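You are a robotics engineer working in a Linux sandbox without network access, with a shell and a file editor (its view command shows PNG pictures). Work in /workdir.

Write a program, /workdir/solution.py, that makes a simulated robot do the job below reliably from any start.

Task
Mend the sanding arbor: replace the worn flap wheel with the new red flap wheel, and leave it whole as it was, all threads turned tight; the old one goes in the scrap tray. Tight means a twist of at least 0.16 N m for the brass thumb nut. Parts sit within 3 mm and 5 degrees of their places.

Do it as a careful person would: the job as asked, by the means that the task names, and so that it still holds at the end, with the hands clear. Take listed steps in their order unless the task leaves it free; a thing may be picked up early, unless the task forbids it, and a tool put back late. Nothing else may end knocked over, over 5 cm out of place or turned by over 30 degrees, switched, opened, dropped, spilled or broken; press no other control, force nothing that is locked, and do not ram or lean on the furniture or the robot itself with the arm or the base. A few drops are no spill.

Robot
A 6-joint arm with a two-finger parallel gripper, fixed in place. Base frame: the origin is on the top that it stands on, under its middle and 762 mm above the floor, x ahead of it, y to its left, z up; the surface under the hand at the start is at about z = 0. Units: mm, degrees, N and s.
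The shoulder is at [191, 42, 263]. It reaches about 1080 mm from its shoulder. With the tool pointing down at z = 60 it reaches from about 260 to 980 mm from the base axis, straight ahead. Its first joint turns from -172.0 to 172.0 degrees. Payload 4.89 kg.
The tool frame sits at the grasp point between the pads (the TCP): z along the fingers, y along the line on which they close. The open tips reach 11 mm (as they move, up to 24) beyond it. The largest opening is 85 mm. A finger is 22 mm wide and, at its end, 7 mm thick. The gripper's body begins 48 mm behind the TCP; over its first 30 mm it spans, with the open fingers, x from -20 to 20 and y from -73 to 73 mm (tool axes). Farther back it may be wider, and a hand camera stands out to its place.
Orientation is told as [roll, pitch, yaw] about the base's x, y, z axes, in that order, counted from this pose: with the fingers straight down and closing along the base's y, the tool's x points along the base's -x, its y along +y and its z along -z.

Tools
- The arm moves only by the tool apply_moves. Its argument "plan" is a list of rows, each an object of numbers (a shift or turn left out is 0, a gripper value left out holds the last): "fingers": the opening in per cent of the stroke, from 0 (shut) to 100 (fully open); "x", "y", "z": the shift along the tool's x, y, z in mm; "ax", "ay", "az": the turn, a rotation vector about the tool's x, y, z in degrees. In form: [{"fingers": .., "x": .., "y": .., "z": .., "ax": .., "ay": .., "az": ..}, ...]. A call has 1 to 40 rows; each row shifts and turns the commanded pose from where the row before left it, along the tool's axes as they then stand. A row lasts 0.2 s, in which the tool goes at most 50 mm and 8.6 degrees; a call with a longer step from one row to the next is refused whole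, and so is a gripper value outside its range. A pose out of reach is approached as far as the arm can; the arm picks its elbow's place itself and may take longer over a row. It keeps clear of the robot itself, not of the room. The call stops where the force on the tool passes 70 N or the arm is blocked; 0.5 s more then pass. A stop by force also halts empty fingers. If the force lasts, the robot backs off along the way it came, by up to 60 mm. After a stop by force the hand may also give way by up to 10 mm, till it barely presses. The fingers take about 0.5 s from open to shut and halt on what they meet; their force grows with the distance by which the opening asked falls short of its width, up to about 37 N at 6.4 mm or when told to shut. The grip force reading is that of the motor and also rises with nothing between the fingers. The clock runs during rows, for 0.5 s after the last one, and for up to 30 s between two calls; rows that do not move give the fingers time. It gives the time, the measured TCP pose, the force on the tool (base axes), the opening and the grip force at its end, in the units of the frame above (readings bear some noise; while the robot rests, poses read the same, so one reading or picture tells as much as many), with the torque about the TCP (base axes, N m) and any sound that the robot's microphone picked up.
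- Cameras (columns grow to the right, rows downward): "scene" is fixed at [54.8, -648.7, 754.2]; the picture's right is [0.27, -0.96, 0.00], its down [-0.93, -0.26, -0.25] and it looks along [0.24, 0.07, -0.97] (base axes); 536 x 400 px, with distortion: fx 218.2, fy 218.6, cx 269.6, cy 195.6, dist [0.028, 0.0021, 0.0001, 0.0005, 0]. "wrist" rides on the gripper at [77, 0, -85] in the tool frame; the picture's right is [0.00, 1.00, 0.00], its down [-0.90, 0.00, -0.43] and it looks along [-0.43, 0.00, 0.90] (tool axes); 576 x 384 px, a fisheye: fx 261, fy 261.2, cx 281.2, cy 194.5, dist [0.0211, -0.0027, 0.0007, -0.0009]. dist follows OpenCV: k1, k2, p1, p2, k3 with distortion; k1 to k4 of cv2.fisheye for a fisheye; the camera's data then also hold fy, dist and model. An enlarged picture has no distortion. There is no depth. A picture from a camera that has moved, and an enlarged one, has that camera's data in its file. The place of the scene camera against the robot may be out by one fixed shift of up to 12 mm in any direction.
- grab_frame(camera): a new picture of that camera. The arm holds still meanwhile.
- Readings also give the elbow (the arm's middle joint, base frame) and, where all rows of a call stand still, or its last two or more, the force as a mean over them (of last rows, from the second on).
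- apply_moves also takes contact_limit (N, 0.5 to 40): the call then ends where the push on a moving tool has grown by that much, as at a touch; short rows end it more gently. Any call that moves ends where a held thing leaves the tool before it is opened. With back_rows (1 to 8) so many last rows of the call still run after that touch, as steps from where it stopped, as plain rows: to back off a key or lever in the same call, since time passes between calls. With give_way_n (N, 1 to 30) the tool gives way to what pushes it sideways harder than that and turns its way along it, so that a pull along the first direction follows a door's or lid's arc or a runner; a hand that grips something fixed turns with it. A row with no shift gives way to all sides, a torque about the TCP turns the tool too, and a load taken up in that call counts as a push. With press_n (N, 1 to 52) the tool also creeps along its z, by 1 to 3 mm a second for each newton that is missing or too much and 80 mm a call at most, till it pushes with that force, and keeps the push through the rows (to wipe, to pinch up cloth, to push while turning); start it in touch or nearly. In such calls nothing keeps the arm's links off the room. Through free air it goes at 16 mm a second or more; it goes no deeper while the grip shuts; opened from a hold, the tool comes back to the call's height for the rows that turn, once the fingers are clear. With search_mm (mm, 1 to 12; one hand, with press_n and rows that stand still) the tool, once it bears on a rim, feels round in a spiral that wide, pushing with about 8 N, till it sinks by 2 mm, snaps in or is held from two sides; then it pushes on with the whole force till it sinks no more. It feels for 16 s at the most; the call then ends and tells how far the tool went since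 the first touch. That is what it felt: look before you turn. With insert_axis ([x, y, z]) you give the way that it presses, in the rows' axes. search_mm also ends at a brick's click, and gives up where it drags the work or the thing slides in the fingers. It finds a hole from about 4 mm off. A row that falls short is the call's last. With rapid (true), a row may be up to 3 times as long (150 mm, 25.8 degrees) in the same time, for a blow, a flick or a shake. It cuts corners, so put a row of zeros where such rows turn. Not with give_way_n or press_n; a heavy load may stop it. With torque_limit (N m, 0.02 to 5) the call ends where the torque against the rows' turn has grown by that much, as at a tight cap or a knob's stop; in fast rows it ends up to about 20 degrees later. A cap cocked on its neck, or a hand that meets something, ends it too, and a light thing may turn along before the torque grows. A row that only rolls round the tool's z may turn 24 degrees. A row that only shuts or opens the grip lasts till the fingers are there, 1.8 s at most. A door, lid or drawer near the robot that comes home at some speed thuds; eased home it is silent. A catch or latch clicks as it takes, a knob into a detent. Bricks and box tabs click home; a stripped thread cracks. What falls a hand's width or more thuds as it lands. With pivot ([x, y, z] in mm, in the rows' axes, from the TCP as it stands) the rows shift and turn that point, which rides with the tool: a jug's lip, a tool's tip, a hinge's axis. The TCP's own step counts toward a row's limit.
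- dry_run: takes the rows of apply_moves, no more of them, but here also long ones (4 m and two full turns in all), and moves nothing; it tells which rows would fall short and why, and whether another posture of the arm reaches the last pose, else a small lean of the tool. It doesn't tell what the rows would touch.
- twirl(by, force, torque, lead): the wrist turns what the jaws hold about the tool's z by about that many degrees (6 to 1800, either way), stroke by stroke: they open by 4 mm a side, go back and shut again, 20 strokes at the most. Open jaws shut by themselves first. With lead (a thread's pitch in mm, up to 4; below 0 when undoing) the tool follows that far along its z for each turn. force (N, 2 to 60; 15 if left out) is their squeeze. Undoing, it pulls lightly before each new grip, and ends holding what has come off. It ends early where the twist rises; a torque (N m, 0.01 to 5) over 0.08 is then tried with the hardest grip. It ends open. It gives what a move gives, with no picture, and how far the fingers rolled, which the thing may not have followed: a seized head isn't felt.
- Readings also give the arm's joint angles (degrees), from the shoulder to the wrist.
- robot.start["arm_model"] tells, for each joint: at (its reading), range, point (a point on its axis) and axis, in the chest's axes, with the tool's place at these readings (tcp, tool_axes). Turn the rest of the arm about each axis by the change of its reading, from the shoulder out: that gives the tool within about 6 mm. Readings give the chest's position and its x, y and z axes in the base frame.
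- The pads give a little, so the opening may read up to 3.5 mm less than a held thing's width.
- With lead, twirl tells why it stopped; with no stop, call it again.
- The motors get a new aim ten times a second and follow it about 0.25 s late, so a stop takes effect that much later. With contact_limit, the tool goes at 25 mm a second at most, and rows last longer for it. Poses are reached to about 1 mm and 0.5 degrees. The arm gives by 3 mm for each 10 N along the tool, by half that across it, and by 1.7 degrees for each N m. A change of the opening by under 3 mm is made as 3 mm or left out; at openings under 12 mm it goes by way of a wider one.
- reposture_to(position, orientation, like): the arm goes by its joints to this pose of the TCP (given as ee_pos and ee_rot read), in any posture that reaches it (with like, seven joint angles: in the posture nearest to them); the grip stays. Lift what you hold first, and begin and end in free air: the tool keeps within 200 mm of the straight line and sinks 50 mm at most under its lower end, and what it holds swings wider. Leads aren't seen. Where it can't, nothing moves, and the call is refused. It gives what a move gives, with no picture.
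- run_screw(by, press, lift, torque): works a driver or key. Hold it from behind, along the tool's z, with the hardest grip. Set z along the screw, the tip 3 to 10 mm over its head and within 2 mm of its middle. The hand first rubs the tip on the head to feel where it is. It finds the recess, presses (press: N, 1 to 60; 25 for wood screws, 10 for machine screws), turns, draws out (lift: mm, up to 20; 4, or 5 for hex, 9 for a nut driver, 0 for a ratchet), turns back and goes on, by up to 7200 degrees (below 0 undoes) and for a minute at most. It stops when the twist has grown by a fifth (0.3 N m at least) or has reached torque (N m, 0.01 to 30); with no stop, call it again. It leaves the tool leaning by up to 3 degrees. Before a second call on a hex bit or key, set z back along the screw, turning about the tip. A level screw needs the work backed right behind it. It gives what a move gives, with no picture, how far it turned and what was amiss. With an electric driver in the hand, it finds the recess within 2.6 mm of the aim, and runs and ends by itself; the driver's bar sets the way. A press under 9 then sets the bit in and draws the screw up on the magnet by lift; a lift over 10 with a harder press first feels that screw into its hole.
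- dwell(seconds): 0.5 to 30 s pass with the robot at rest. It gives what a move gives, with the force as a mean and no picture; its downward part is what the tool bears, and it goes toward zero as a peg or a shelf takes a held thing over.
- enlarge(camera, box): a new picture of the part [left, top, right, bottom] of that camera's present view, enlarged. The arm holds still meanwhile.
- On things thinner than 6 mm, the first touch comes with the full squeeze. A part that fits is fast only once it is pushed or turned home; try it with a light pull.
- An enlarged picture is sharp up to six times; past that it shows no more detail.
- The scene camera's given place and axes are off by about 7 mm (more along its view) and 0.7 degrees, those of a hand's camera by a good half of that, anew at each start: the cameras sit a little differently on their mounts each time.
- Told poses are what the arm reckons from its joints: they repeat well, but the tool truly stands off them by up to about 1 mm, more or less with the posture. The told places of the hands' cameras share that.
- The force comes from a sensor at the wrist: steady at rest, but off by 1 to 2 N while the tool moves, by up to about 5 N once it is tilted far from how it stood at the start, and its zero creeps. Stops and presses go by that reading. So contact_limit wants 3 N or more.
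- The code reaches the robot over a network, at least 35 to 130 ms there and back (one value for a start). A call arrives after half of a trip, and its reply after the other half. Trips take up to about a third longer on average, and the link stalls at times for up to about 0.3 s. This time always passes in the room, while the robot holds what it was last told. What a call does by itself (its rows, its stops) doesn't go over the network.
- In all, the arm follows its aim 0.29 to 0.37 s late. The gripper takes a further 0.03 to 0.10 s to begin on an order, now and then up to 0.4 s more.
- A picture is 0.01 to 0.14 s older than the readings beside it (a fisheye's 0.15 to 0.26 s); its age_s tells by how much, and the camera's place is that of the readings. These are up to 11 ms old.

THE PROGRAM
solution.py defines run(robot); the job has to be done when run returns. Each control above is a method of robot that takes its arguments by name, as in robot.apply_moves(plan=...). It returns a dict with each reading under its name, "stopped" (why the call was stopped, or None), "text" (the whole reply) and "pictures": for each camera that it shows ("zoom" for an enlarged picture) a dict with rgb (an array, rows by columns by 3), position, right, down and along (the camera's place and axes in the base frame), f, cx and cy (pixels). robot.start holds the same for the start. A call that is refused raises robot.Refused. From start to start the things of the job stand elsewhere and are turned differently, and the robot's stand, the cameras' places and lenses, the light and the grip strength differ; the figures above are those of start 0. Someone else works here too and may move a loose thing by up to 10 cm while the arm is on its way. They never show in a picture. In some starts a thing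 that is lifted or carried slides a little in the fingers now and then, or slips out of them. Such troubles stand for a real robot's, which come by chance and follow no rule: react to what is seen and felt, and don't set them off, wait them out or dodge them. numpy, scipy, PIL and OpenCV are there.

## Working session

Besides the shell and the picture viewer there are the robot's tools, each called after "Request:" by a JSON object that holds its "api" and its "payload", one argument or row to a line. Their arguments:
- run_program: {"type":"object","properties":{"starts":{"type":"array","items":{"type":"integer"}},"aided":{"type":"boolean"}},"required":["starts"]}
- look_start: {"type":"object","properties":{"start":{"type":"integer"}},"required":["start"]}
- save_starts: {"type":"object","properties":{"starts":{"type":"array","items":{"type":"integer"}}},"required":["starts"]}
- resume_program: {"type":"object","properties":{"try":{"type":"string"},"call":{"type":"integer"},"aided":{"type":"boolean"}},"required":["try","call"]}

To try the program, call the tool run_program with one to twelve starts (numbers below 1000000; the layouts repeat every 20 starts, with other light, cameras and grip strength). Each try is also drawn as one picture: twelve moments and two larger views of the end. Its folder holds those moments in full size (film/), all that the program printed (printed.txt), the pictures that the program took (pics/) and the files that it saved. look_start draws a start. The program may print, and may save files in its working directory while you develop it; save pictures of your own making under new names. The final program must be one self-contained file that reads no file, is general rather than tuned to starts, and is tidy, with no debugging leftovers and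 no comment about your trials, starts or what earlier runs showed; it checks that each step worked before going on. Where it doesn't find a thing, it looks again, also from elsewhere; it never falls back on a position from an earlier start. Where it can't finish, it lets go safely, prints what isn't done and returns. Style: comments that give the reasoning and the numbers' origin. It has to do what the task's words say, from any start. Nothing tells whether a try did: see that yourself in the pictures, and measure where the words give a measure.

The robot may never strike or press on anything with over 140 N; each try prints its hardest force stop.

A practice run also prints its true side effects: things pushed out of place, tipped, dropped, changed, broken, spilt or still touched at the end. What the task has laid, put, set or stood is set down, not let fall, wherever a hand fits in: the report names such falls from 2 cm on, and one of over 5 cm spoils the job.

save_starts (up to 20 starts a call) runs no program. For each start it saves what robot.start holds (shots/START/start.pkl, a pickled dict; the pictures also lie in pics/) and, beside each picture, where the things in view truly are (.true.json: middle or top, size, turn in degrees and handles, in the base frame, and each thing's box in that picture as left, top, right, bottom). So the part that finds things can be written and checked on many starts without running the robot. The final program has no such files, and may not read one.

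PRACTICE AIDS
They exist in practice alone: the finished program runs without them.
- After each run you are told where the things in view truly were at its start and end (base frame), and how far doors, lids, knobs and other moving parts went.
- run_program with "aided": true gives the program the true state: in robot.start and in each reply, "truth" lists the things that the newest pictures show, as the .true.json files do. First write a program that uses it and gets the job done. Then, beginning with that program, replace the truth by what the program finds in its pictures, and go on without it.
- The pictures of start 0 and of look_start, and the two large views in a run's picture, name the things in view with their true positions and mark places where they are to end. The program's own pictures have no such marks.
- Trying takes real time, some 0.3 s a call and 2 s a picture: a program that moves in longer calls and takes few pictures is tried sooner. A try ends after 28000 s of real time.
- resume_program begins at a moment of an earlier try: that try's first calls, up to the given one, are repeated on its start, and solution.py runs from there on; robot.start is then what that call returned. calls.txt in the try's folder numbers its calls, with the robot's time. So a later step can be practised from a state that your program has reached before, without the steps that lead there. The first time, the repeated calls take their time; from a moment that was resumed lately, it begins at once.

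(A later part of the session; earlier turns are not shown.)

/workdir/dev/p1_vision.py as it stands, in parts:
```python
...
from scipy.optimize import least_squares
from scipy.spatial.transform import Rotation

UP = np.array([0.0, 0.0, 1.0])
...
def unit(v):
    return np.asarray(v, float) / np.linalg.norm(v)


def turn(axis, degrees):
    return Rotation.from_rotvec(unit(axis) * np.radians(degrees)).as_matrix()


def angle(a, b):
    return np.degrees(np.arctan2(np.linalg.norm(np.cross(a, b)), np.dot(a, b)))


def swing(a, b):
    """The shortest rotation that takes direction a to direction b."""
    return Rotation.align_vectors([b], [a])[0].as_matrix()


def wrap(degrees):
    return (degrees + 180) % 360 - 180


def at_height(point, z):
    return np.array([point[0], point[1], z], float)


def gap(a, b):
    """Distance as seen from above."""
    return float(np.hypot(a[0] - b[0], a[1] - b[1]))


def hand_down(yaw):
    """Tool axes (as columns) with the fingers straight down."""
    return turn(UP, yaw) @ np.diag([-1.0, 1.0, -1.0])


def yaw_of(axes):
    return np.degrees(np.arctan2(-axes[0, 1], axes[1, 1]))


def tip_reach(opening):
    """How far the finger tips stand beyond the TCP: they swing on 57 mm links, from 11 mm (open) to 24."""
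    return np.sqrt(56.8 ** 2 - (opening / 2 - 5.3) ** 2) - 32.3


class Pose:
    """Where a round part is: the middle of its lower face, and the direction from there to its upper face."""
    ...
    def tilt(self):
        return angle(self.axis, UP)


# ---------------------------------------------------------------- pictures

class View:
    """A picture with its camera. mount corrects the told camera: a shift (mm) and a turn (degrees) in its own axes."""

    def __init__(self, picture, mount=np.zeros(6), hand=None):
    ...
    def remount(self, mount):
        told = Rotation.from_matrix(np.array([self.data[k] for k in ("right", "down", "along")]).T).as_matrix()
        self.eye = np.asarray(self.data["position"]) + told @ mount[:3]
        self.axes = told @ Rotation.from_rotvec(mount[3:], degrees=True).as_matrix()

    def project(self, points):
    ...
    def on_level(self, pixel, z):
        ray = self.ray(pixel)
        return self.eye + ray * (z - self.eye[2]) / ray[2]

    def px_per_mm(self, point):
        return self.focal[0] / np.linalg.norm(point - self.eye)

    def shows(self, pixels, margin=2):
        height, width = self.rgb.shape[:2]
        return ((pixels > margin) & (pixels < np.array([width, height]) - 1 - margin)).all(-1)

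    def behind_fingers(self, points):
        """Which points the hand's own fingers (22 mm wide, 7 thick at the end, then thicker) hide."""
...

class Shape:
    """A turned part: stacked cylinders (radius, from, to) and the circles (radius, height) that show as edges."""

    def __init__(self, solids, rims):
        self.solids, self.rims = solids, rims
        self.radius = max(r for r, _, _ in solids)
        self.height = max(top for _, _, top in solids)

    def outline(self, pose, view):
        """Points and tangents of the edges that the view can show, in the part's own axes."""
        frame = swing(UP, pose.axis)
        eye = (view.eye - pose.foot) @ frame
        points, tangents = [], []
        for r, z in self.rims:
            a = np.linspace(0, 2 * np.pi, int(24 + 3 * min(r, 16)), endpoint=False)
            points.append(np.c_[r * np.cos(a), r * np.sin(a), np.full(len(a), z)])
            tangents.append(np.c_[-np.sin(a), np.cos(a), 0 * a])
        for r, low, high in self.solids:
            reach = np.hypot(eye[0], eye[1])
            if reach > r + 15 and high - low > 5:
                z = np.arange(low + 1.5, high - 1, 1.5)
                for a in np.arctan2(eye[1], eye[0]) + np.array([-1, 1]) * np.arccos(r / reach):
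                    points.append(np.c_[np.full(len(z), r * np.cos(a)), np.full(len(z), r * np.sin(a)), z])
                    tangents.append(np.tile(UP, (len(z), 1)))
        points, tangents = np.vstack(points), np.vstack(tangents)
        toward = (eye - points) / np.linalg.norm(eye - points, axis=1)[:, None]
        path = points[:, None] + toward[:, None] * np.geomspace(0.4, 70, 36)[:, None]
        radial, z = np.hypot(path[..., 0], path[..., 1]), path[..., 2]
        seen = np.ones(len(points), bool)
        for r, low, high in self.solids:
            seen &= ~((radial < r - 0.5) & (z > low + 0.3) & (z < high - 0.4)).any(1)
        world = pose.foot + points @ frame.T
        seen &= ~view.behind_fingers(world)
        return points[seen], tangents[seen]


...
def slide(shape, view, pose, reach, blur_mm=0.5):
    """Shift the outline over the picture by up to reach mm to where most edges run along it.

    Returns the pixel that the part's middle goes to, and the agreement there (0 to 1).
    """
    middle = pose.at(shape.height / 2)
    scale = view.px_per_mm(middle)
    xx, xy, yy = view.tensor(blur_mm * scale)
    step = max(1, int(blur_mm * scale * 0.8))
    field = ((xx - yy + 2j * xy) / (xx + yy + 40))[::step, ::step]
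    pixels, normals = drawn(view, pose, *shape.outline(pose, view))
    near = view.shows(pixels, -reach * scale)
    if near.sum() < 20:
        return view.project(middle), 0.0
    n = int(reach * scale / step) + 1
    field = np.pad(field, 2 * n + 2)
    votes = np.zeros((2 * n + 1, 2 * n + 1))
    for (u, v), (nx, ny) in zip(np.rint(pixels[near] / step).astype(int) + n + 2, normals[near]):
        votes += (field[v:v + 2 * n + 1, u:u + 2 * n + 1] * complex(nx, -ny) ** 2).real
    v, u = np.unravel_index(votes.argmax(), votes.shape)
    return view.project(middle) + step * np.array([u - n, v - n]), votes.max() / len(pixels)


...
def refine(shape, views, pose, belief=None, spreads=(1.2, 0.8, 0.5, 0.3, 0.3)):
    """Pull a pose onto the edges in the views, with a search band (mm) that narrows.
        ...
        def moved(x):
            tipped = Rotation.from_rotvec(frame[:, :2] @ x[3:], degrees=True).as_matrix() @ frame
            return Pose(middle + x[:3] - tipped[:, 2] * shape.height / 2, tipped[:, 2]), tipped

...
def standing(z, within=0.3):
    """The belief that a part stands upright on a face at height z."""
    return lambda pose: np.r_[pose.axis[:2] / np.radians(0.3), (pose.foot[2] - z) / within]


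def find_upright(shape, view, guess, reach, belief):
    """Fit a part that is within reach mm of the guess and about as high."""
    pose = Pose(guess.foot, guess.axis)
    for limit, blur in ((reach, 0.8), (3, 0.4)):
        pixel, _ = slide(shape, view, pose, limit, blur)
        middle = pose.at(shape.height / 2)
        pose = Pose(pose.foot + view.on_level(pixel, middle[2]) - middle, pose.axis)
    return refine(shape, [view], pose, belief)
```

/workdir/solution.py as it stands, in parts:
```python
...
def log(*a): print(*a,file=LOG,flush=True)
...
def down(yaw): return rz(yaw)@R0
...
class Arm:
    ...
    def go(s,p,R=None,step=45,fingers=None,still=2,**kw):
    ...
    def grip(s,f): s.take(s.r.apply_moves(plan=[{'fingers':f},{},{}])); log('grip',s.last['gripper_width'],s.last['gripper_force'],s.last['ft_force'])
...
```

View /tmp/a.png

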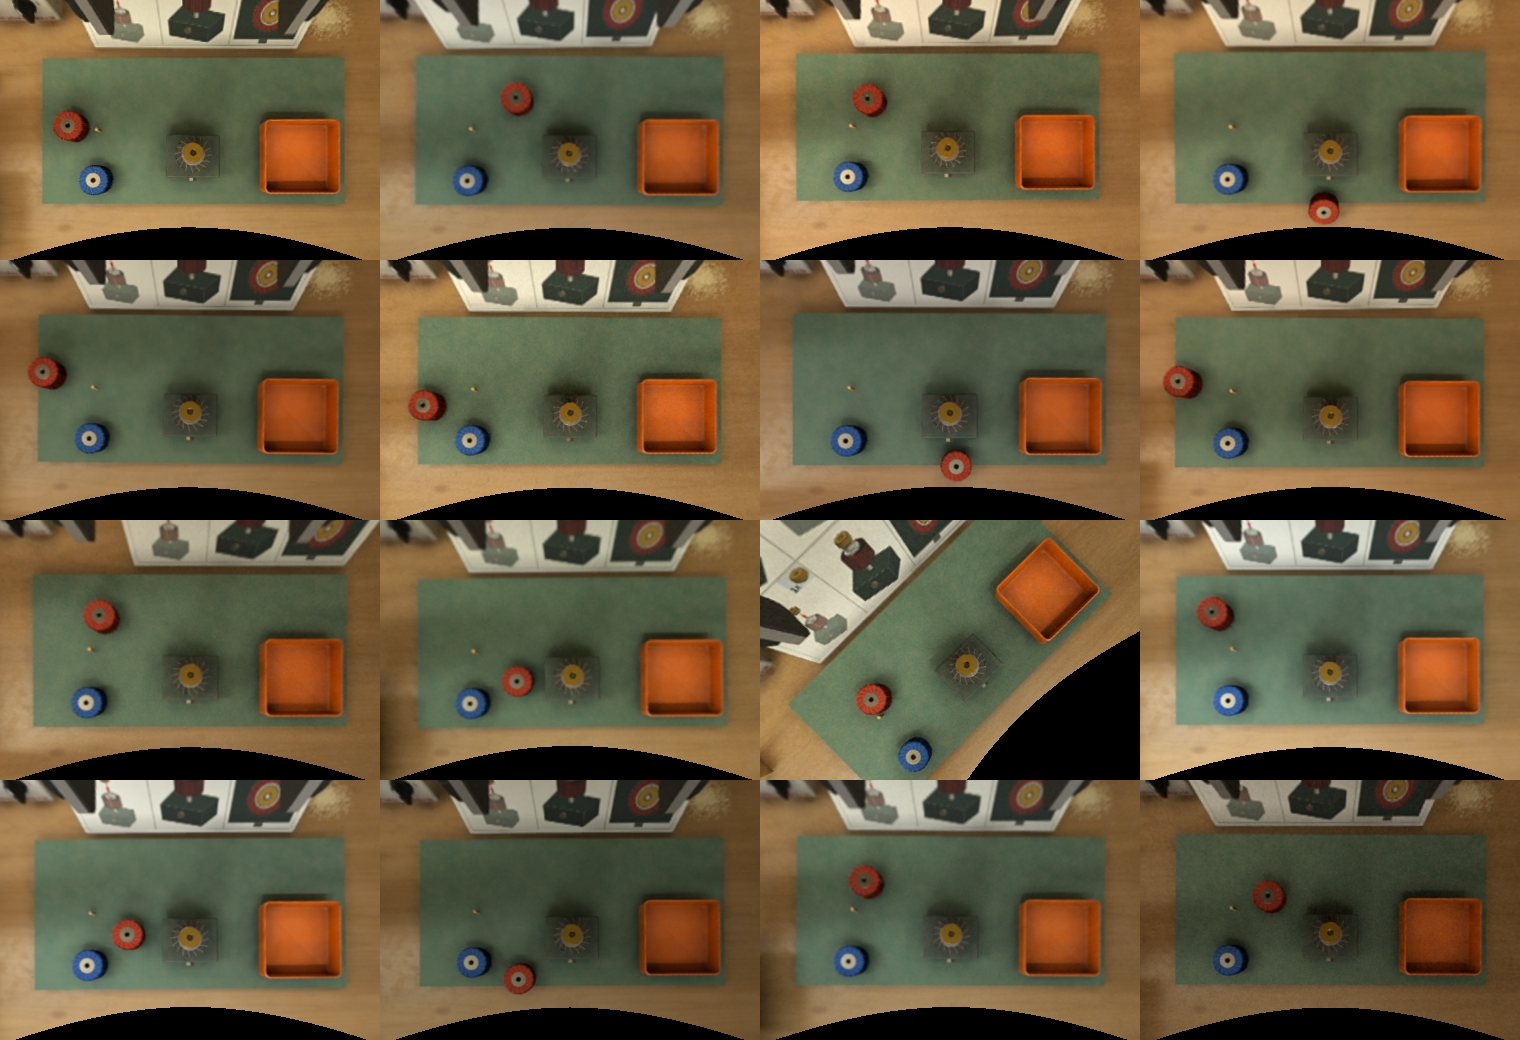

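```bash
cd /workdir && grep -v LOOK runs/007_start0/log.txt | cut -c1-420 | awk 'NR>=3 && NR<=13 || /stopped|search|sank|twist/' | head -40; python - <<'E'
import pickle,numpy as np
st=pickle.load(open('shots/0/start.pkl','rb')); print(st['arm_model']); print([k for k in st])
for s in range(20):
    st=pickle.load(open(f'shots/{s}/start.pkl','rb')); print(s,st['ee_pos'],st['ee_rot'],st['joint angles'],st['chest position'])
E
```

```text
ex t 6.2 [145.0, -719.3, 143.1] [0.0, 0.0, 0.0] F [0.1, 0.4, 0.9] M [-0.05, 0.01, 0.0] w 47.2 0.0 
grip t 7.9 [145.1, -719.8, 143.5] [-0.1, 0.0, 0.0] F [0.4, 0.5, 0.4] M [-0.02, 0.07, 0.0] w 29.9 37.0 
    t: 82.5 ; ee_pos: [145.2, -719.5, 147.0] ; ee_rot: [-0.6, -0.2, -0.1] ; mean force: [-0.05, 0.08, -0.17] ; moment: [-0.01, 0.04, -0.01] ; gripper_width: 44.6 ; fingers rolled: -720.0 ; strokes: 6
    t: 149.5 ; ee_pos: [144.9, -719.9, 149.6] ; ee_rot: [0.2, -0.4, -0.4] ; mean force: [0.12, 0.46, 0.24] ; moment: [-0.05, 0.02, 0.01] ; gripper_width: 44.6 ; fingers rolled: -720.0 ; strokes: 5
    t: 216.4 ; ee_pos: [144.8, -719.6, 152.6] ; ee_rot: [0.3, 0.0, -61.3] ; mean force: [0.06, 0.47, 0.41] ; moment: [-0.09, 0.02, 0.01] ; gripper_width: 44.6 ; fingers rolled: -660.0 ; strokes: 5
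ex t 219.2 [145.0, -719.5, 150.6] [0.1, -0.2, 0.0] F [0.6, 0.0, 0.3] M [0.01, 0.11, 0.0] w 44.6 0.0 
grip t 220.7 [145.0, -719.5, 150.7] [0.2, -0.2, 0.0] F [0.0, -0.3, 0.5] M [0.06, 0.03, 0.0] w 29.9 36.9 
go t 222.1 [145.1, -719.8, 153.7] [0.1, -0.2, 0.0] F [0.4, 0.4, -0.7] M [-0.05, 0.09, 0.0] w 29.9 37.0 
go t 223.2 [144.9, -720.0, 175.0] [0.2, -0.2, 0.0] F [-0.1, 0.0, -0.9] M [0.0, 0.0, -0.02] w 29.9 36.5 
go t 224.9 [255.5, -820.0, 174.9] [0.2, -0.1, 0.0] F [-0.2, 0.4, -0.6] M [-0.06, -0.01, 0.0] w 29.9 36.6 
go t 226.3 [254.8, -820.6, 45.7] [0.1, -0.2, 0.0] F [0.3, 0.3, -0.6] M [-0.03, 0.06, 0.01] w 29.9 36.4 
go t 228.7 [254.6, -820.6, 38.1] [0.1, -0.2, 0.0] F [0.2, 0.2, 0.8] M [0.01, 0.05, 0.01] w 29.9 36.3 stopped in row 8: the force on the tool changed by as much as was aske
go t 246.2 [254.2, -749.8, 41.3] [0.1, -0.2, 0.0] F [0.0, 0.2, 0.9] M [-0.07, 0.01, 0.01] w 22.0 36.5 stopped in row 8: the force on the tool changed by as much as was aske
go t 266.8 [144.9, -908.7, 46.2] [0.1, -0.1, 0.0] F [0.1, -0.4, 1.2] M [-0.01, 0.02, 0.0] w 58.0 36.7 stopped in row 8: the force on the tool changed by as much as was aske
go t 315.4 [144.3, -719.8, 139.4] [0.0, -0.4, 0.0] F [0.1, 0.4, 1.0] M [-0.05, 0.02, 0.01] w 22.0 36.9 stopped in row 14: the force on the tool changed by as much as was ask
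    t: 315.4 ; ee_pos: [144.3, -719.8, 139.4] ; ee_rot: [0.0, -0.4, 0.0] ; moment: [-0.05, 0.02, 0.01] ; gripper_width: 22.0 ; stopped in row 14: the force on the tool changed by as much as was asked; the commanded pose now lies on the row's line, as far along as the tool got
    t: 318.9 ; ee_pos: [145.1, -719.5, 133.1] ; ee_rot: [0.1, -0.1, -0.1] ; mean force: [0.14, 2.07, 6.65] ; moment: [0.04, 0.0, -0.01] ; gripper_width: 22.0 ; the tool went since the first touch: [0.8, 0.4, -5.9] ; stopped in row 5: it sank and bears again, or is held from two sides; the commanded pose is now the measured one
go t 337.2 [144.5, -719.6, 149.1] [0.3, 0.1, -0.2] F [-0.7, 5.3, -1.4] M [-0.05, 0.09, 0.01] w 29.9 37.1 stopped in row 5: the force on the tool changed by as much as was aske
    t: 337.2 ; ee_pos: [144.5, -719.6, 149.1] ; ee_rot: [0.3, 0.1, -0.2] ; moment: [-0.05, 0.09, 0.01] ; gripper_width: 29.9 ; stopped in row 5: the force on the tool changed by as much as was asked; the commanded pose now lies on the row's line, as far along as the tool got
    t: 516.3 ; ee_pos: [145.1, -718.9, 141.5] ; ee_rot: [1.3, -0.9, -103.4] ; mean force: [-0.25, 0.25, -0.12] ; moment: [0.01, 0.01, 0.01] ; gripper_width: 45.4 ; fingers rolled: 283.0 ; strokes: 4 ; stopped: the twist at the wrist rose to the torque asked for
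{'at': [-72.2, -10.62, 0.0, 110.62, 100.0, 90.0, -72.21], 'range': [[-170.0, 170.0], [-95.0, 112.0], [0.0, 0.0], [2.0, 164.0], [-66.0, 273.0], [-170.0, 170.0], [-175.0, 175.0]], 'point': [[60.0, 0.0, 0.0], [191.4, 42.2, 0.0], [191.4, 42.2, 0.0], [42.7, 76.7, 417.8], [160.7, -290.9, 349.7], [281.6, -252.0, 349.7], [312.2, -347.3, 249.7]], 'axis': [[0.0, 0.0, 1.0], [0.9521, 0.3057, 0.0], [0.0, 0.0, 0.0], [0.9521, 0.3057, 0.0], [-0.9521, -0.3057, 0.0], [-0.3057, 0.9521, -0.0001], [0.0001, -0.0001, -1.0]], 'slides': [False, False, False, False, False, False, False], 'tcp': [312.2, -347.3, 107.7], 'tool_axes': [[-1.0, -0.0002, -0.0001], [-0.0002, 1.0, -0.0001], [0.0001, -0.0001, -1.0]]}
['stopped', 'text', 't', 'ee_pos', 'ee_rot', 'ft_force', 'moment', 'gripper_width', 'gripper_force', 'joint angles', 'elbow', 'chest position', 'chest axes', 'pictures', 'arm_model']
0 [312.2, -347.4, 370.6] [0.0, 0.0, 0.0] [-72.2, -10.6, 0.0, 110.6, 100.0, 90.0, -72.2] [0.1, 0.0, 263.1]
1 [399.3, -400.9, 343.1] [0.0, 0.0, 0.0] [-64.5, 4.0, 0.0, 101.1, 105.1, 90.0, -64.5] [0.0, -0.0, 263.0]
2 [391.0, -316.1, 317.6] [0.0, 0.0, 0.0] [-60.7, -4.5, 0.0, 113.4, 108.9, 90.0, -60.7] [0.2, -0.0, 263.1]
3 [377.8, -445.0, 322.3] [0.0, 0.1, 0.0] [-68.7, 7.7, 0.0, 100.1, 107.7, 90.1, -68.6] [0.2, 0.1, 262.9]
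4 [113.6, -483.8, 338.9] [0.0, 0.0, 0.0] [-99.7, -1.2, 0.0, 107.1, 105.8, 90.0, -99.7] [0.0, 0.0, 262.9]
5 [26.3, -556.6, 294.1] [0.0, 0.0, -0.1] [-107.4, 10.5, 0.0, 101.2, 111.7, 90.0, -107.3] [-0.0, 0.2, 262.8]
6 [65.0, -595.0, 370.3] [-0.1, 0.0, 0.0] [-102.6, 12.6, 0.0, 87.0, 99.7, 90.0, -102.6] [0.1, 0.0, 262.9]
7 [352.7, -480.5, 365.0] [0.0, 0.0, 0.0] [-72.4, 8.4, 0.0, 92.9, 101.2, 90.0, -72.4] [0.0, 0.2, 263.1]
8 [399.6, -430.8, 327.9] [-0.1, 0.0, 0.0] [-65.9, 7.7, 0.0, 99.3, 107.0, 90.0, -65.9] [0.0, -0.1, 263.1]
9 [421.1, -353.0, 362.3] [0.0, 0.0, -0.1] [-59.7, 0.6, 0.0, 101.7, 102.3, 90.0, -59.6] [0.0, 0.1, 262.9]
10 [21.3, -560.0, 308.6] [0.1, 0.0, -0.1] [-107.8, 10.3, 0.0, 99.2, 109.4, 90.0, -107.6] [0.1, -0.1, 263.1]
11 [-175.9, -755.7, 290.1] [0.0, 0.0, 0.0] [-117.1, 43.1, 0.0, 52.9, 96.0, 90.0, -117.1] [-0.1, 0.1, 263.1]
12 [81.9, -522.2, 340.8] [0.0, 0.0, -0.1] [-102.4, 3.7, 0.0, 101.8, 105.5, 90.0, -102.4] [0.0, 0.2, 263.0]
13 [195.0, -423.6, 303.9] [0.0, 0.0, 0.0] [-89.9, -5.7, 0.0, 116.6, 110.9, 90.0, -89.9] [0.1, 0.1, 263.1]
14 [203.5, -601.0, 325.5] [0.0, 0.0, 0.0] [-89.1, 17.0, 0.0, 88.0, 105.1, 90.0, -89.1] [0.1, 0.1, 262.8]
15 [209.0, -456.9, 347.0] [0.0, 0.0, 0.0] [-88.1, -2.4, 0.0, 107.0, 104.6, 90.0, -88.1] [0.0, 0.1, 262.9]
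16 [-126.7, -367.0, 397.3] [0.1, 0.0, 0.0] [82.0, -91.4, 0.0, 81.9, -9.4, 90.0, 82.1] [-0.2, 0.2, 263.0]
17 [91.3, -631.0, 344.3] [0.0, 0.0, -0.1] [-99.4, 18.3, 0.0, 83.5, 101.8, 90.0, -99.3] [0.2, -0.2, 263.0]
18 [312.4, 365.9, 290.6] [0.0, 0.0, 0.0] [37.9, -4.9, 0.0, 118.0, 113.1, 90.0, 37.8] [0.0, 0.0, 262.9]
19 [295.9, -388.9, 290.9] [-0.1, 0.0, 0.0] [-75.9, -3.5, 0.0, 116.7, 113.2, 90.0, -75.9] [0.1, 0.1, 263.0]
```

```bash
cd /workdir && cat > dev/p0_head.py <<'E'
"""Mend the sanding arbor: nut, flange and worn wheel come off; red wheel, flange and nut go on.

Every part is moved by the same loop: find it with the hand camera, stop if it already is where it belongs,
else pick it up and deliver it. A part that was moved, slid or dropped is thus simply found and fetched again.
Units are mm, degrees and N; heights count from the bench top.
"""
E
python - <<'E'
s=open('/workdir/dev/p1_vision.py').read()
s=s.replace("from scipy.spatial.transform","from scipy.spatial import cKDTree\nfrom scipy.spatial.transform")
s=s.replace('''    return Rotation.align_vectors([b], [a])[0].as_matrix()
''','''    normal = np.cross(a, b)
    if np.linalg.norm(normal) < 1e-9:
        normal = np.cross(a, [0.6, 0.8, 0])
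    return turn(normal, angle(a, b))
''')
s=s.replace('''def hand_down(yaw):
    """Tool axes (as columns) with the fingers straight down."""
    return turn(UP, yaw) @ np.diag([-1.0, 1.0, -1.0])
''','''def hand_down(yaw, pitch=0.0):
    """Tool axes (as columns), fingers down. A positive pitch about the closing line raises the camera's side."""
    return turn(UP, yaw) @ turn([0, 1, 0], pitch) @ np.diag([-1.0, 1.0, -1.0])
''')
s=s.replace('''        return angle(self.axis, UP)
''','''        return angle(self.axis, UP)

    def seen_from(self, origin, axes):
        return Pose((self.foot - origin) @ axes, self.axis @ axes, self.score)

    def carried_by(self, origin, axes):
        return Pose(origin + axes @ self.foot, axes @ self.axis, self.score)
''')
s=s.replace('''class Shape:
''','''def hues(rgb):
    """log(red / green) and log(blue / green): brightness drops out, and a colour cast is a constant shift."""
    logs = np.log(rgb.astype(np.float32) + 8)
    return logs[..., [0, 2]] - logs[..., 1:2]


class Chart:
    """A picture redrawn as a square map of the level on which centre lies."""

    def __init__(self, view, centre, half, cell):
        steps = np.arange(-half, half, cell) + cell / 2
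        self.cell = cell
        self.points = centre + np.stack(np.meshgrid(steps, steps, [0.0]), -1)[:, :, 0]
        pixels = view.project(self.points).astype(np.float32)
        self.seen = view.shows(pixels) & ((self.points - view.eye) @ view.axes[:, 2] > 0)
        self.seen &= ~view.behind_fingers(self.points.reshape(-1, 3)).reshape(self.seen.shape)
        smooth = cv2.GaussianBlur(view.rgb, (0, 0), max(0.6, 0.4 * cell * view.px_per_mm(centre)))
        self.rgb = cv2.remap(smooth, pixels, None, cv2.INTER_LINEAR)
        self.hue = hues(self.rgb)

    def green(self):
        """A warm or cold cast moves the two hues against each other, so their sum marks green in any light."""
        return self.seen & (self.hue.sum(-1) < -0.24) & (self.hue[..., 0] < 0.08) & (self.hue[..., 1] < -0.05)

    def blobs(self, mask, least, thin=2):
        """The points of each patch of at least that area, largest first; lines up to thin cells wide don't count."""
        mask = cv2.erode((mask & self.seen).astype(np.uint8), np.ones((thin + 1, thin + 1)))
        mask = cv2.dilate(mask, np.ones((thin + 1, thin + 1)), anchor=(thin // 2, thin // 2))
        count, labels, stats, _ = cv2.connectedComponentsWithStats(mask)
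        kept = [i for i in range(1, count) if stats[i, cv2.CC_STAT_AREA] * self.cell ** 2 >= least]
        return sorted((self.points[labels == i] for i in kept), key=len, reverse=True)


class Shape:
''')
s=s.replace('''    def outline(self, pose, view):''','''    def middle(self, pose):
        return pose.at(self.height / 2)

    def lowest(self, pose):
        lean = np.sin(np.radians(pose.tilt))
        return min(pose.at(z)[2] - r * lean for r, *ends in self.solids for z in ends)

    def highest(self, pose):
        lean = np.sin(np.radians(pose.tilt))
        return max(pose.at(z)[2] + r * lean for r, *ends in self.solids for z in ends)

    def around(self, middle, axis):
        return Pose(middle - unit(axis) * self.height / 2, axis)

    def outline(self, pose, view):''')
s=s.replace("pose.at(shape.height / 2)","shape.middle(pose)")
s=s.replace("return Pose(middle + x[:3] - tipped[:, 2] * shape.height / 2, tipped[:, 2]), tipped","return shape.around(middle + x[:3], tipped[:, 2]), tipped")
a=s.index('def find_upright')
s=s[:a]+'''def find_level(shape, view, guess, reach, belief):
    """Fit a part that is within reach of the guess, about as high and turned alike."""
    pose = guess
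    for limit, blur in ((reach, 0.8), (3, 0.4)):
        pixel, _ = slide(shape, view, pose, limit, blur)
        pose = shape.around(view.on_level(pixel, shape.middle(pose)[2]), pose.axis)
    return refine(shape, [view], pose, belief)


def slide_in_all(shape, views, pose, reach, blur):
    """Slide the outline in each view and put the part where the rays meet; rays that miss each other cost score."""
    found = [slide(shape, view, pose, reach, blur) for view in views]
    across = [np.eye(3) - np.outer(ray, ray) for ray in (view.ray(px) for view, (px, _) in zip(views, found))]
    middle = np.linalg.lstsq(sum(across), sum(a @ view.eye for a, view in zip(across, views)), rcond=None)[0]
    miss = max(np.linalg.norm(a @ (middle - view.eye)) for a, view in zip(across, views))
    if miss > 3 or abs(middle[2] - shape.middle(pose)[2]) > 30:
        return Pose(pose.foot, pose.axis, 0.0)
    result = shape.around(middle, pose.axis)
    result.score = np.mean([score for _, score in found])
    return result


def find_any(shape, views, guesses, reach):
    """The best fit from two views, starting from the few guesses that slide into the best agreement."""
    rough = sorted((slide_in_all(shape, views, guess, reach, 1.0) for guess in guesses), key=lambda p: -p.score)
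    fits = []
    for pose in rough[:5]:
        if pose.score > 0:
            pose = refine(shape, views, pose, spreads=(2, 1.5, 1.2))
            fits.append(refine(shape, views, slide_in_all(shape, views, pose, 3, 0.4)))
    return max(fits, key=lambda p: p.score, default=Pose(guesses[0].foot))


def calibrate(shape, views, guess):
    """The hand camera's true seat, and a standing part's place, from views of it with the hand turned and shifted.

    The seat is believed to be as told within 2.5 mm across the view, 5 mm along it and 0.4 degrees.
    """
    x, z = np.r_[np.zeros(6), guess.foot[:2]], guess.foot[2]
    for reach, within in ((16, 3), (4, 1), (2, 0.3)):
        fits, rays = [], []
        for view in views:
            view.remount(x[:6])
            fits.append(find_level(shape, view, Pose([*x[6:], z]), reach, standing(z, within)))
            rays.append(unit((fits[-1].at(shape.height) - view.eye) @ view.axes))

        def residuals(x):
            parts = [x[:6] / [2.5, 2.5, 5, 0.4, 0.4, 0.4]]
            for view, ray in zip(views, rays):
                view.remount(x[:6])
                parts.append(np.cross((np.r_[x[6:], z + shape.height] - view.eye) @ view.axes, ray) / 0.15)
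            return np.concatenate(parts)

        x = least_squares(residuals, x, loss="soft_l1").x
    miss = 0.15 * np.abs(residuals(x)[6:]).max()
    return x[:6], Pose([*x[6:], z], UP, np.median([fit.score for fit in fits])), miss
'''
s=s.replace('''        mask = cv2.erode((mask & self.seen).astype(np.uint8), np.ones((thin + 1, thin + 1)))
        mask = cv2.dilate(mask, np.ones((thin + 1, thin + 1)), anchor=(thin // 2, thin // 2))
''','''        mask = cv2.morphologyEx((mask & self.seen).astype(np.uint8), cv2.MORPH_OPEN, np.ones((3, 3)))
''').replace("least, thin=2):","least):").replace("; lines up to thin cells wide don't count","; thin lines don't count")
open('/workdir/dev/p1_vision.py','w').write(s)
E
cat > dev/p2_arm.py <<'E'


# ---------------------------------------------------------------- the arm

class Setback(Exception):
    """A step went wrong in a way that looking again may mend."""


class GiveUp(Exception):
    """The job can't be finished."""


class Arm:
    """Moves given as goals in the base frame, and pictures aimed at points."""

    def __init__(self, robot):
        self.robot, self.model = robot, robot.start["arm_model"]
        self.chest = np.array(robot.start["chest position"])
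        self.mount, self.laden = np.zeros(6), False
        self.note(robot.start)
        self.aim = self.axes
        self.lens = robot.start["pictures"]["wrist"]
        camera = View(self.lens)
        self.eye, self.eye_axes = (camera.eye - self.tcp) @ self.axes, self.axes.T @ camera.axes

    def note(self, reply):
        self.tcp, self.joints = np.array(reply["ee_pos"], float), np.array(reply["joint angles"], float)
        self.axes = Rotation.from_euler("xyz", reply["ee_rot"], degrees=True).as_matrix() @ hand_down(0)
        self.opening, self.twist = reply["gripper_width"], -reply["moment"][2]
        self.force = np.array(reply.get("mean force", reply["ft_force"]), float)
        self.stopped = reply["stopped"] or ""
        # The thinnest grip, on the flange's hub, is 22 mm.
        if self.laden and (self.opening < 15 or "left the tool" in self.stopped):
            self.laden = False
            raise Setback("the part slipped out of the fingers")
        return reply

    def chain(self, joints):
        """The joints' points and axes, and the tool's place and axes, at these joint angles."""
        rotation, shift, points, axes = np.eye(3), self.chest, [], []
        for point, axis, change in zip(self.model["point"], self.model["axis"], np.subtract(joints, self.model["at"])):
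            points.append(rotation @ point + shift)
            axes.append(rotation @ axis)
            rotation = rotation @ Rotation.from_rotvec(np.multiply(axis, change), degrees=True).as_matrix()
            shift = points[-1] - rotation @ point
        tool_axes = rotation @ np.transpose(self.model["tool_axes"])
        return np.array(points), np.array(axes), rotation @ self.model["tcp"] + shift, tool_axes

    def posture(self, tcp, axes):
        """Joint angles for a pose, by Newton steps from the present ones; None if the joints' ranges don't allow it."""
        joints = self.joints.copy()
        joints[6] -= wrap(yaw_of(axes) - yaw_of(self.axes))
        for _ in range(30):
            points, lines, at, turned = self.chain(joints)
            miss = np.r_[tcp - at, 300 * Rotation.from_matrix(axes @ turned.T).as_rotvec()]
            if np.linalg.norm(miss) < 1:
                joints[6] = wrap(joints[6])
                low, high = np.transpose(self.model["range"])
                return joints if np.all((low == high) | ((joints > low + 3) & (joints < high - 3))) else None
            step = np.linalg.lstsq(np.c_[np.cross(lines, at - points), 300 * lines].T, miss, rcond=None)[0]
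            joints += np.degrees(step) * min(1, 0.4 / np.abs(step).max())
        return None

    def rows(self, plan, **options):
        """Run rows. True if they ended at a touch; any other early end is a setback."""
        for first in range(0, len(plan), 40):
            self.note(self.robot.apply_moves(plan=plan[first:first + 40], **options))
            if self.stopped and not options:
                raise Setback(self.stopped)
            if self.stopped:
                return True
        return False

    def move(self, goal, axes=None, step=45, opening=None, **options):
        """Go straight to a pose, rolling the way round that the last joint allows. True if it ended at a touch."""
        self.aim = self.aim if axes is None else axes
        roll, end = wrap(yaw_of(self.aim) - yaw_of(self.axes)), self.posture(goal, self.aim)
        if end is not None:
            roll += 360 * round((self.joints[6] + end[0] - self.joints[0] - roll - end[6]) / 360)
        rest = Rotation.from_matrix((turn(UP, roll) @ self.axes).T @ self.aim).as_rotvec(degrees=True)
        way = goal - self.tcp
        count = int(max(np.linalg.norm(way) / step, (abs(roll) + np.linalg.norm(rest)) / 8)) + 1
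        plan, before = [], self.axes
        for share in np.arange(1, count + 1) / count:
            after = turn(UP, roll * share) @ self.axes @ Rotation.from_rotvec(rest * share, degrees=True).as_matrix()
            row = np.r_[way @ before / count, Rotation.from_matrix(before.T @ after).as_rotvec(degrees=True)]
            plan.append(dict(zip(("x", "y", "z", "ax", "ay", "az"), map(float, row))))
            before = after
        if opening is not None:
            plan[0]["fingers"] = min(100.0, float(opening) / 0.85)
        # Two rows at rest let the arm catch up, so that the force is a mean and the next picture isn't stale.
        touched = self.rows(plan + [{}, {}], **options)
        if not touched and np.linalg.norm(goal - self.tcp) > 8:
            raise Setback("the hand didn't get to its goal")
        return touched

    def settle(self, goal, axes=None):
        """A move with corrections, for a pose is reached only to 1 mm and the bores have 0.4 mm of play."""
        for _ in range(4):
            self.move(goal, axes)
            if gap(goal, self.tcp) < 0.45:
                break

    def rise(self, z):
        if self.tcp[2] < z - 3:
            self.move(at_height(self.tcp, z))

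    def shut(self):
        self.rows([{"fingers": 0}, {}, {}])

    def open(self, opening):
        self.laden = False
        self.rows([{"fingers": min(100.0, float(opening) / 0.85)}, {}, {}])

    def twirl(self, by, **options):
        """Turn the nut; returns how far the fingers rolled. The hand may end with another yaw."""
        self.laden = False
        reply = self.note(self.robot.twirl(by=float(by), **options))
        self.laden = self.opening < 35
        self.aim = hand_down(yaw_of(self.axes))
        return abs(reply.get("fingers rolled", 0))

    def look(self, point=None, radius=0):
        """The hand camera's whole picture, or an enlargement of radius mm round a point."""
        if point is None:
            picture = self.robot.grab_frame(camera="wrist")["pictures"]["wrist"]
        else:
            now = dict(zip(("right", "down", "along"), (self.axes @ self.eye_axes).T))
            whole = View({**self.lens, **now, "position": self.tcp + self.axes @ self.eye}, self.mount)
            # A box of 96 px is enlarged six times, beyond which there is no more detail.
            half = int(np.clip(radius * whole.px_per_mm(point), 48, 150))
            u, v = np.clip(whole.project(point), half, np.array(whole.rgb.shape[1::-1]) - half).astype(int).tolist()
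            box = [u - half, v - half, u + half, v + half]
            picture = self.robot.enlarge(camera="wrist", box=box)["pictures"]["zoom"]
        return View(picture, self.mount, (self.tcp, self.axes, self.opening))

    def unfold(self, toward):
        """An arm that reaches backward over its shoulder can't stretch far: swing it round to face a point.

        It goes by upright, drawn-in postures 40 degrees apart, which keep the hand high above the bench.
        """
        if self.joints[1] > -50:
            return
        self.move(self.tcp + 120 * UP)
        first, last = self.joints[0], np.degrees(np.arctan2(toward[1], toward[0]))
        for count, base in enumerate(np.linspace(first, last, int(abs(last - first) / 40) + 2)[1:]):
            like = [float(q) for q in (base, *((-28, 0, 112, 84) if count else (-15, 0, 90, 75)), 90, base)]
            self.note(self.robot.reposture_to(position=self.chain(like)[2].tolist(), orientation=[0, 0, 0], like=like))
        self.aim = hand_down(0)
E
cat > dev/p3_bench.py <<'E'


# ---------------------------------------------------------------- the parts and the bench

class Part(Shape):
    """A part of the arbor.

    hue is its colour less the mat's, seat the height of its lower face when mounted. A grip is the height on the
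    part where the pads bear, the width there, and how far the finger tips go past that height.
    """

    def __init__(self, name, solids, rims, hue, seat, grip, tilted_grip=None):
        super().__init__(solids, rims)
        self.name, self.hue, self.seat = name, np.array(hue), seat
        self.grip, self.tilted_grip = grip, tilted_grip or grip


# The sizes are those of the parts themselves; most rims come in pairs, being the two edges of a 0.7 mm chamfer.
WHEEL = dict(solids=[(29, 0, 28.5)] + [(13.7, 28.5, 30)], seat=74, grip=(15, 58, 5),
             rims=[(13.7, 30), (5.1, 30), (4.4, 29.3), (26.5, 28.5), (13.7, 0), (5.1, 0), (4.4, 0.7)])
WORN = Part("worn flap wheel", hue=(0.19, 0.08), **WHEEL)
RED = Part("red flap wheel", hue=(1.03, -0.15), **WHEEL)
FLANGE = Part("clamping flange", hue=(0.3, -0.05), seat=104, grip=(8.7, 22, 3.4), tilted_grip=(2, 36, 7),
              solids=[(17.9, 0, 4), (11, 4, 13)],
              rims=[(17.9, 0.6), (17.9, 3.3), (17.2, 4), (10.9, 12.3), (10.2, 13), (5, 13), (4.4, 12.2),
                    (17.2, 0), (5, 0), (4.4, 0.8)])
NUT = Part("brass thumb nut", hue=(0.43, -0.75), seat=117.6, grip=(9.5, 29.5, 7.3),
           solids=[(14.6, 4, 15), (11, 0, 4)],
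           rims=[(14.6, 14.2), (14, 15), (14.6, 4.7), (4.9, 15), (4.2, 14.2), (4.9, 0), (4.2, 0.8)])
SPINDLE = Part("spindle", hue=(0.3, -0.05), seat=74, grip=None,
               solids=[(17.9, -4, 0), (3.6, 0, 33), (4, 33, 51)], rims=[(17.6, 0), (4, 33), (4, 50), (3, 51)])
TRAY_HUE = np.array([0.83, -0.59])
MAT_TOP, TRAY_FLOOR, TRAY_RIM, HOLDER_TOP, SPINDLE_TIP = 12, 16, 47, 57, 125
HOLDER_HALF, TRAY_HALF = np.array([42, 52]), 70
PITCH = 1.25
# Travel height of the TCP: a held wheel hangs 30 mm below it and has to pass over the spindle.
CLEAR = 175


def likely_mats(pictures):
    """Places and headings where a green patch like the 620 x 300 mm mat lies within reach, best first."""
    charts = [Chart(View(picture), MAT_TOP * UP, 1300, 10) for picture in pictures]
    green, points = sum(chart.green().astype(np.float32) for chart in charts), charts[0].points
    offsets = np.stack(np.meshgrid(*[np.arange(-420, 421, 10)] * 2, [0]), -1)[:, :, 0]
    headings, scores = np.arange(0, 180, 15), []
    for heading in headings:
        beyond = (np.abs(offsets @ turn(UP, heading))[..., :2] - [150, 310]).max(-1)
        scores.append(cv2.filter2D(green, -1, ((beyond < 0) - 0.5 * ((beyond > 20) & (beyond < 80))).astype(np.float32)))
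    reach = np.hypot(points[..., 0], points[..., 1])
    best = np.max(scores, 0) * (reach > 300) * (reach < 1000)
    for _ in range(3):
        cell = np.unravel_index(best.argmax(), best.shape)
        if best[cell] > 100:
            yield points[cell], headings[np.argmax(scores, 0)[cell]]
        best[np.linalg.norm(points - points[cell], axis=-1) < 300] = 0


def box_distance(points, half):
    """Signed distance, seen from above, to an upright box round the origin."""
    beyond = np.abs(points[..., :2]) - half
    return np.linalg.norm(np.maximum(beyond, 0), axis=-1) + np.minimum(beyond.max(-1), 0)


def hand_points(opening):
    """Points on the hand's outside in tool axes: the fingers, which thicken toward the knuckles, camera and wrist."""
    points = [(x * min(11 + 0.15 * back, 20), side * (opening / 2 + out), tip_reach(opening) - back)
              for back in (0, 10, 25, 45, 70, 95) for out in (0, min(7 + 0.55 * max(back - 10, 0), 38))
              for x in (-1, 0, 1) for side in (-1, 1)]
    for a in np.radians(np.arange(0, 360, 30)):
        points += [(r * np.cos(a), r * np.sin(a), z) for r, z in ((40, -85), (45, -130), (50, -180), (60, -240))]
        points += [(77 + r * np.cos(a), r * np.sin(a), z) for r, z in ((18, -58), (32, -85), (25, -115))]
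    return np.array(points)


class Bench:
    """The mat and what stands on it. The mat's axes: x toward the back, where the leaflet leans, y along it."""

    def __init__(self, middle, heading, half=(150, 310)):
        # The robot works from the front.
        self.yaw = heading if middle @ turn(UP, heading)[:, 0] > 0 else heading + 180
        self.middle, self.axes, self.half = at_height(middle, 0), turn(UP, self.yaw), np.array(half)
        self.hue = self.tray = self.arbor = None

    def local(self, points, origin=None):
        return (points - at_height(self.middle if origin is None else origin, 0)) @ self.axes

    def place(self, x, y, z):
        return self.middle + self.axes @ [x, y, z]

    def on_mat(self, points, margin=0):
        return box_distance(self.local(points), self.half) < -margin

    def in_tray(self, points, margin=0):
        return box_distance(self.local(points, self.tray), TRAY_HALF) < -margin

    def floor(self, points):
        """Height of what a thing would rest on."""
        on_holder = box_distance(self.local(points, self.arbor), HOLDER_HALF - 2) < 0
        return np.select([on_holder, self.in_tray(points), self.on_mat(points)], [HOLDER_TOP, TRAY_FLOOR, MAT_TOP], 0)

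    def coloured(self, chart, hue, within):
        """Where a chart has this colour, short of the leaflet, which pictures the same parts."""
        near = self.on_mat(chart.points, -250) & (self.local(chart.points)[..., 0] < self.half[0] + 30)
        return near & (np.linalg.norm(chart.hue - self.hue - hue, axis=-1) < within)

    def clutter(self, view, centre, half):
        """Points of the mat that something covers, the tray aside."""
        chart = Chart(view, at_height(centre, MAT_TOP + 12), half, 2)
        covered = ~self.coloured(chart, 0, 0.17) & self.on_mat(chart.points, 12) & ~self.in_tray(chart.points, -12)
        return np.vstack(chart.blobs(covered, 30) + [np.empty((0, 3))])

    def clearance(self, points, clutter, stack_top):
        """The least distance from these points to anything that stands on the bench."""
        local, from_arbor = self.local(points), self.local(points, self.arbor)
        radial = np.hypot(from_arbor[:, 0], from_arbor[:, 1])
        uprights = [(box_distance(from_arbor, HOLDER_HALF), HOLDER_TOP), (radial - 30, stack_top),
                    (radial - 16, SPINDLE_TIP + 8), (self.half[0] + 20 - local[:, 0], 600),
                    (np.abs(box_distance(self.local(points, self.tray), TRAY_HALF)) - 4, TRAY_RIM),
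                    # Drill bits stand in a rack beyond the mat's end.
                    (np.maximum(self.half[1] + 90 - np.abs(local[:, 1]), 40 - local[:, 0]), 125)]
        if len(clutter):
            uprights.append((cKDTree(clutter[:, :2]).query(points[:, :2])[0] - 2, MAT_TOP + 32))
        return min(np.maximum(beside, points[:, 2] - top).min() for beside, top in uprights)
E
cat > dev/p4_job.py <<'E'


# ---------------------------------------------------------------- the job

# Share of a fitted outline that must lie on edges for the part to count as seen.
SEEN = 0.3


class Job:
    def __init__(self, robot):
        self.robot, self.arm, self.bench = robot, Arm(robot), None
        self.where = {}
        self.stack = [SPINDLE, WORN, FLANGE, NUT]
        self.held = self.in_hand = self.overview = self.first_overview = None
        self.blocked_yaws = []

    # ------------------------------------------------------------ looking

    def travel(self, goal, axes=None, **options):
        """Up, then across: at travel height nothing on the mat is in the way."""
        self.arm.rise(max(CLEAR, min(goal[2], 330)))
        self.arm.move(goal, hand_down(self.bench.yaw) if axes is None else axes, **options)

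    def survey(self, back=0, along=0, roll=0):
        """A picture of the whole mat. From 330 mm the camera spans it and the fingers hide only what lies behind."""
        goal = self.bench.place(back - 50, along, 330)
        self.travel(goal, hand_down(self.bench.yaw + roll), opening=None if self.arm.laden else 85)
        self.overview = self.arm.look()
        return self.overview

    def surveys(self):
        """Views from further places, for what the first one hides or shows in glare."""
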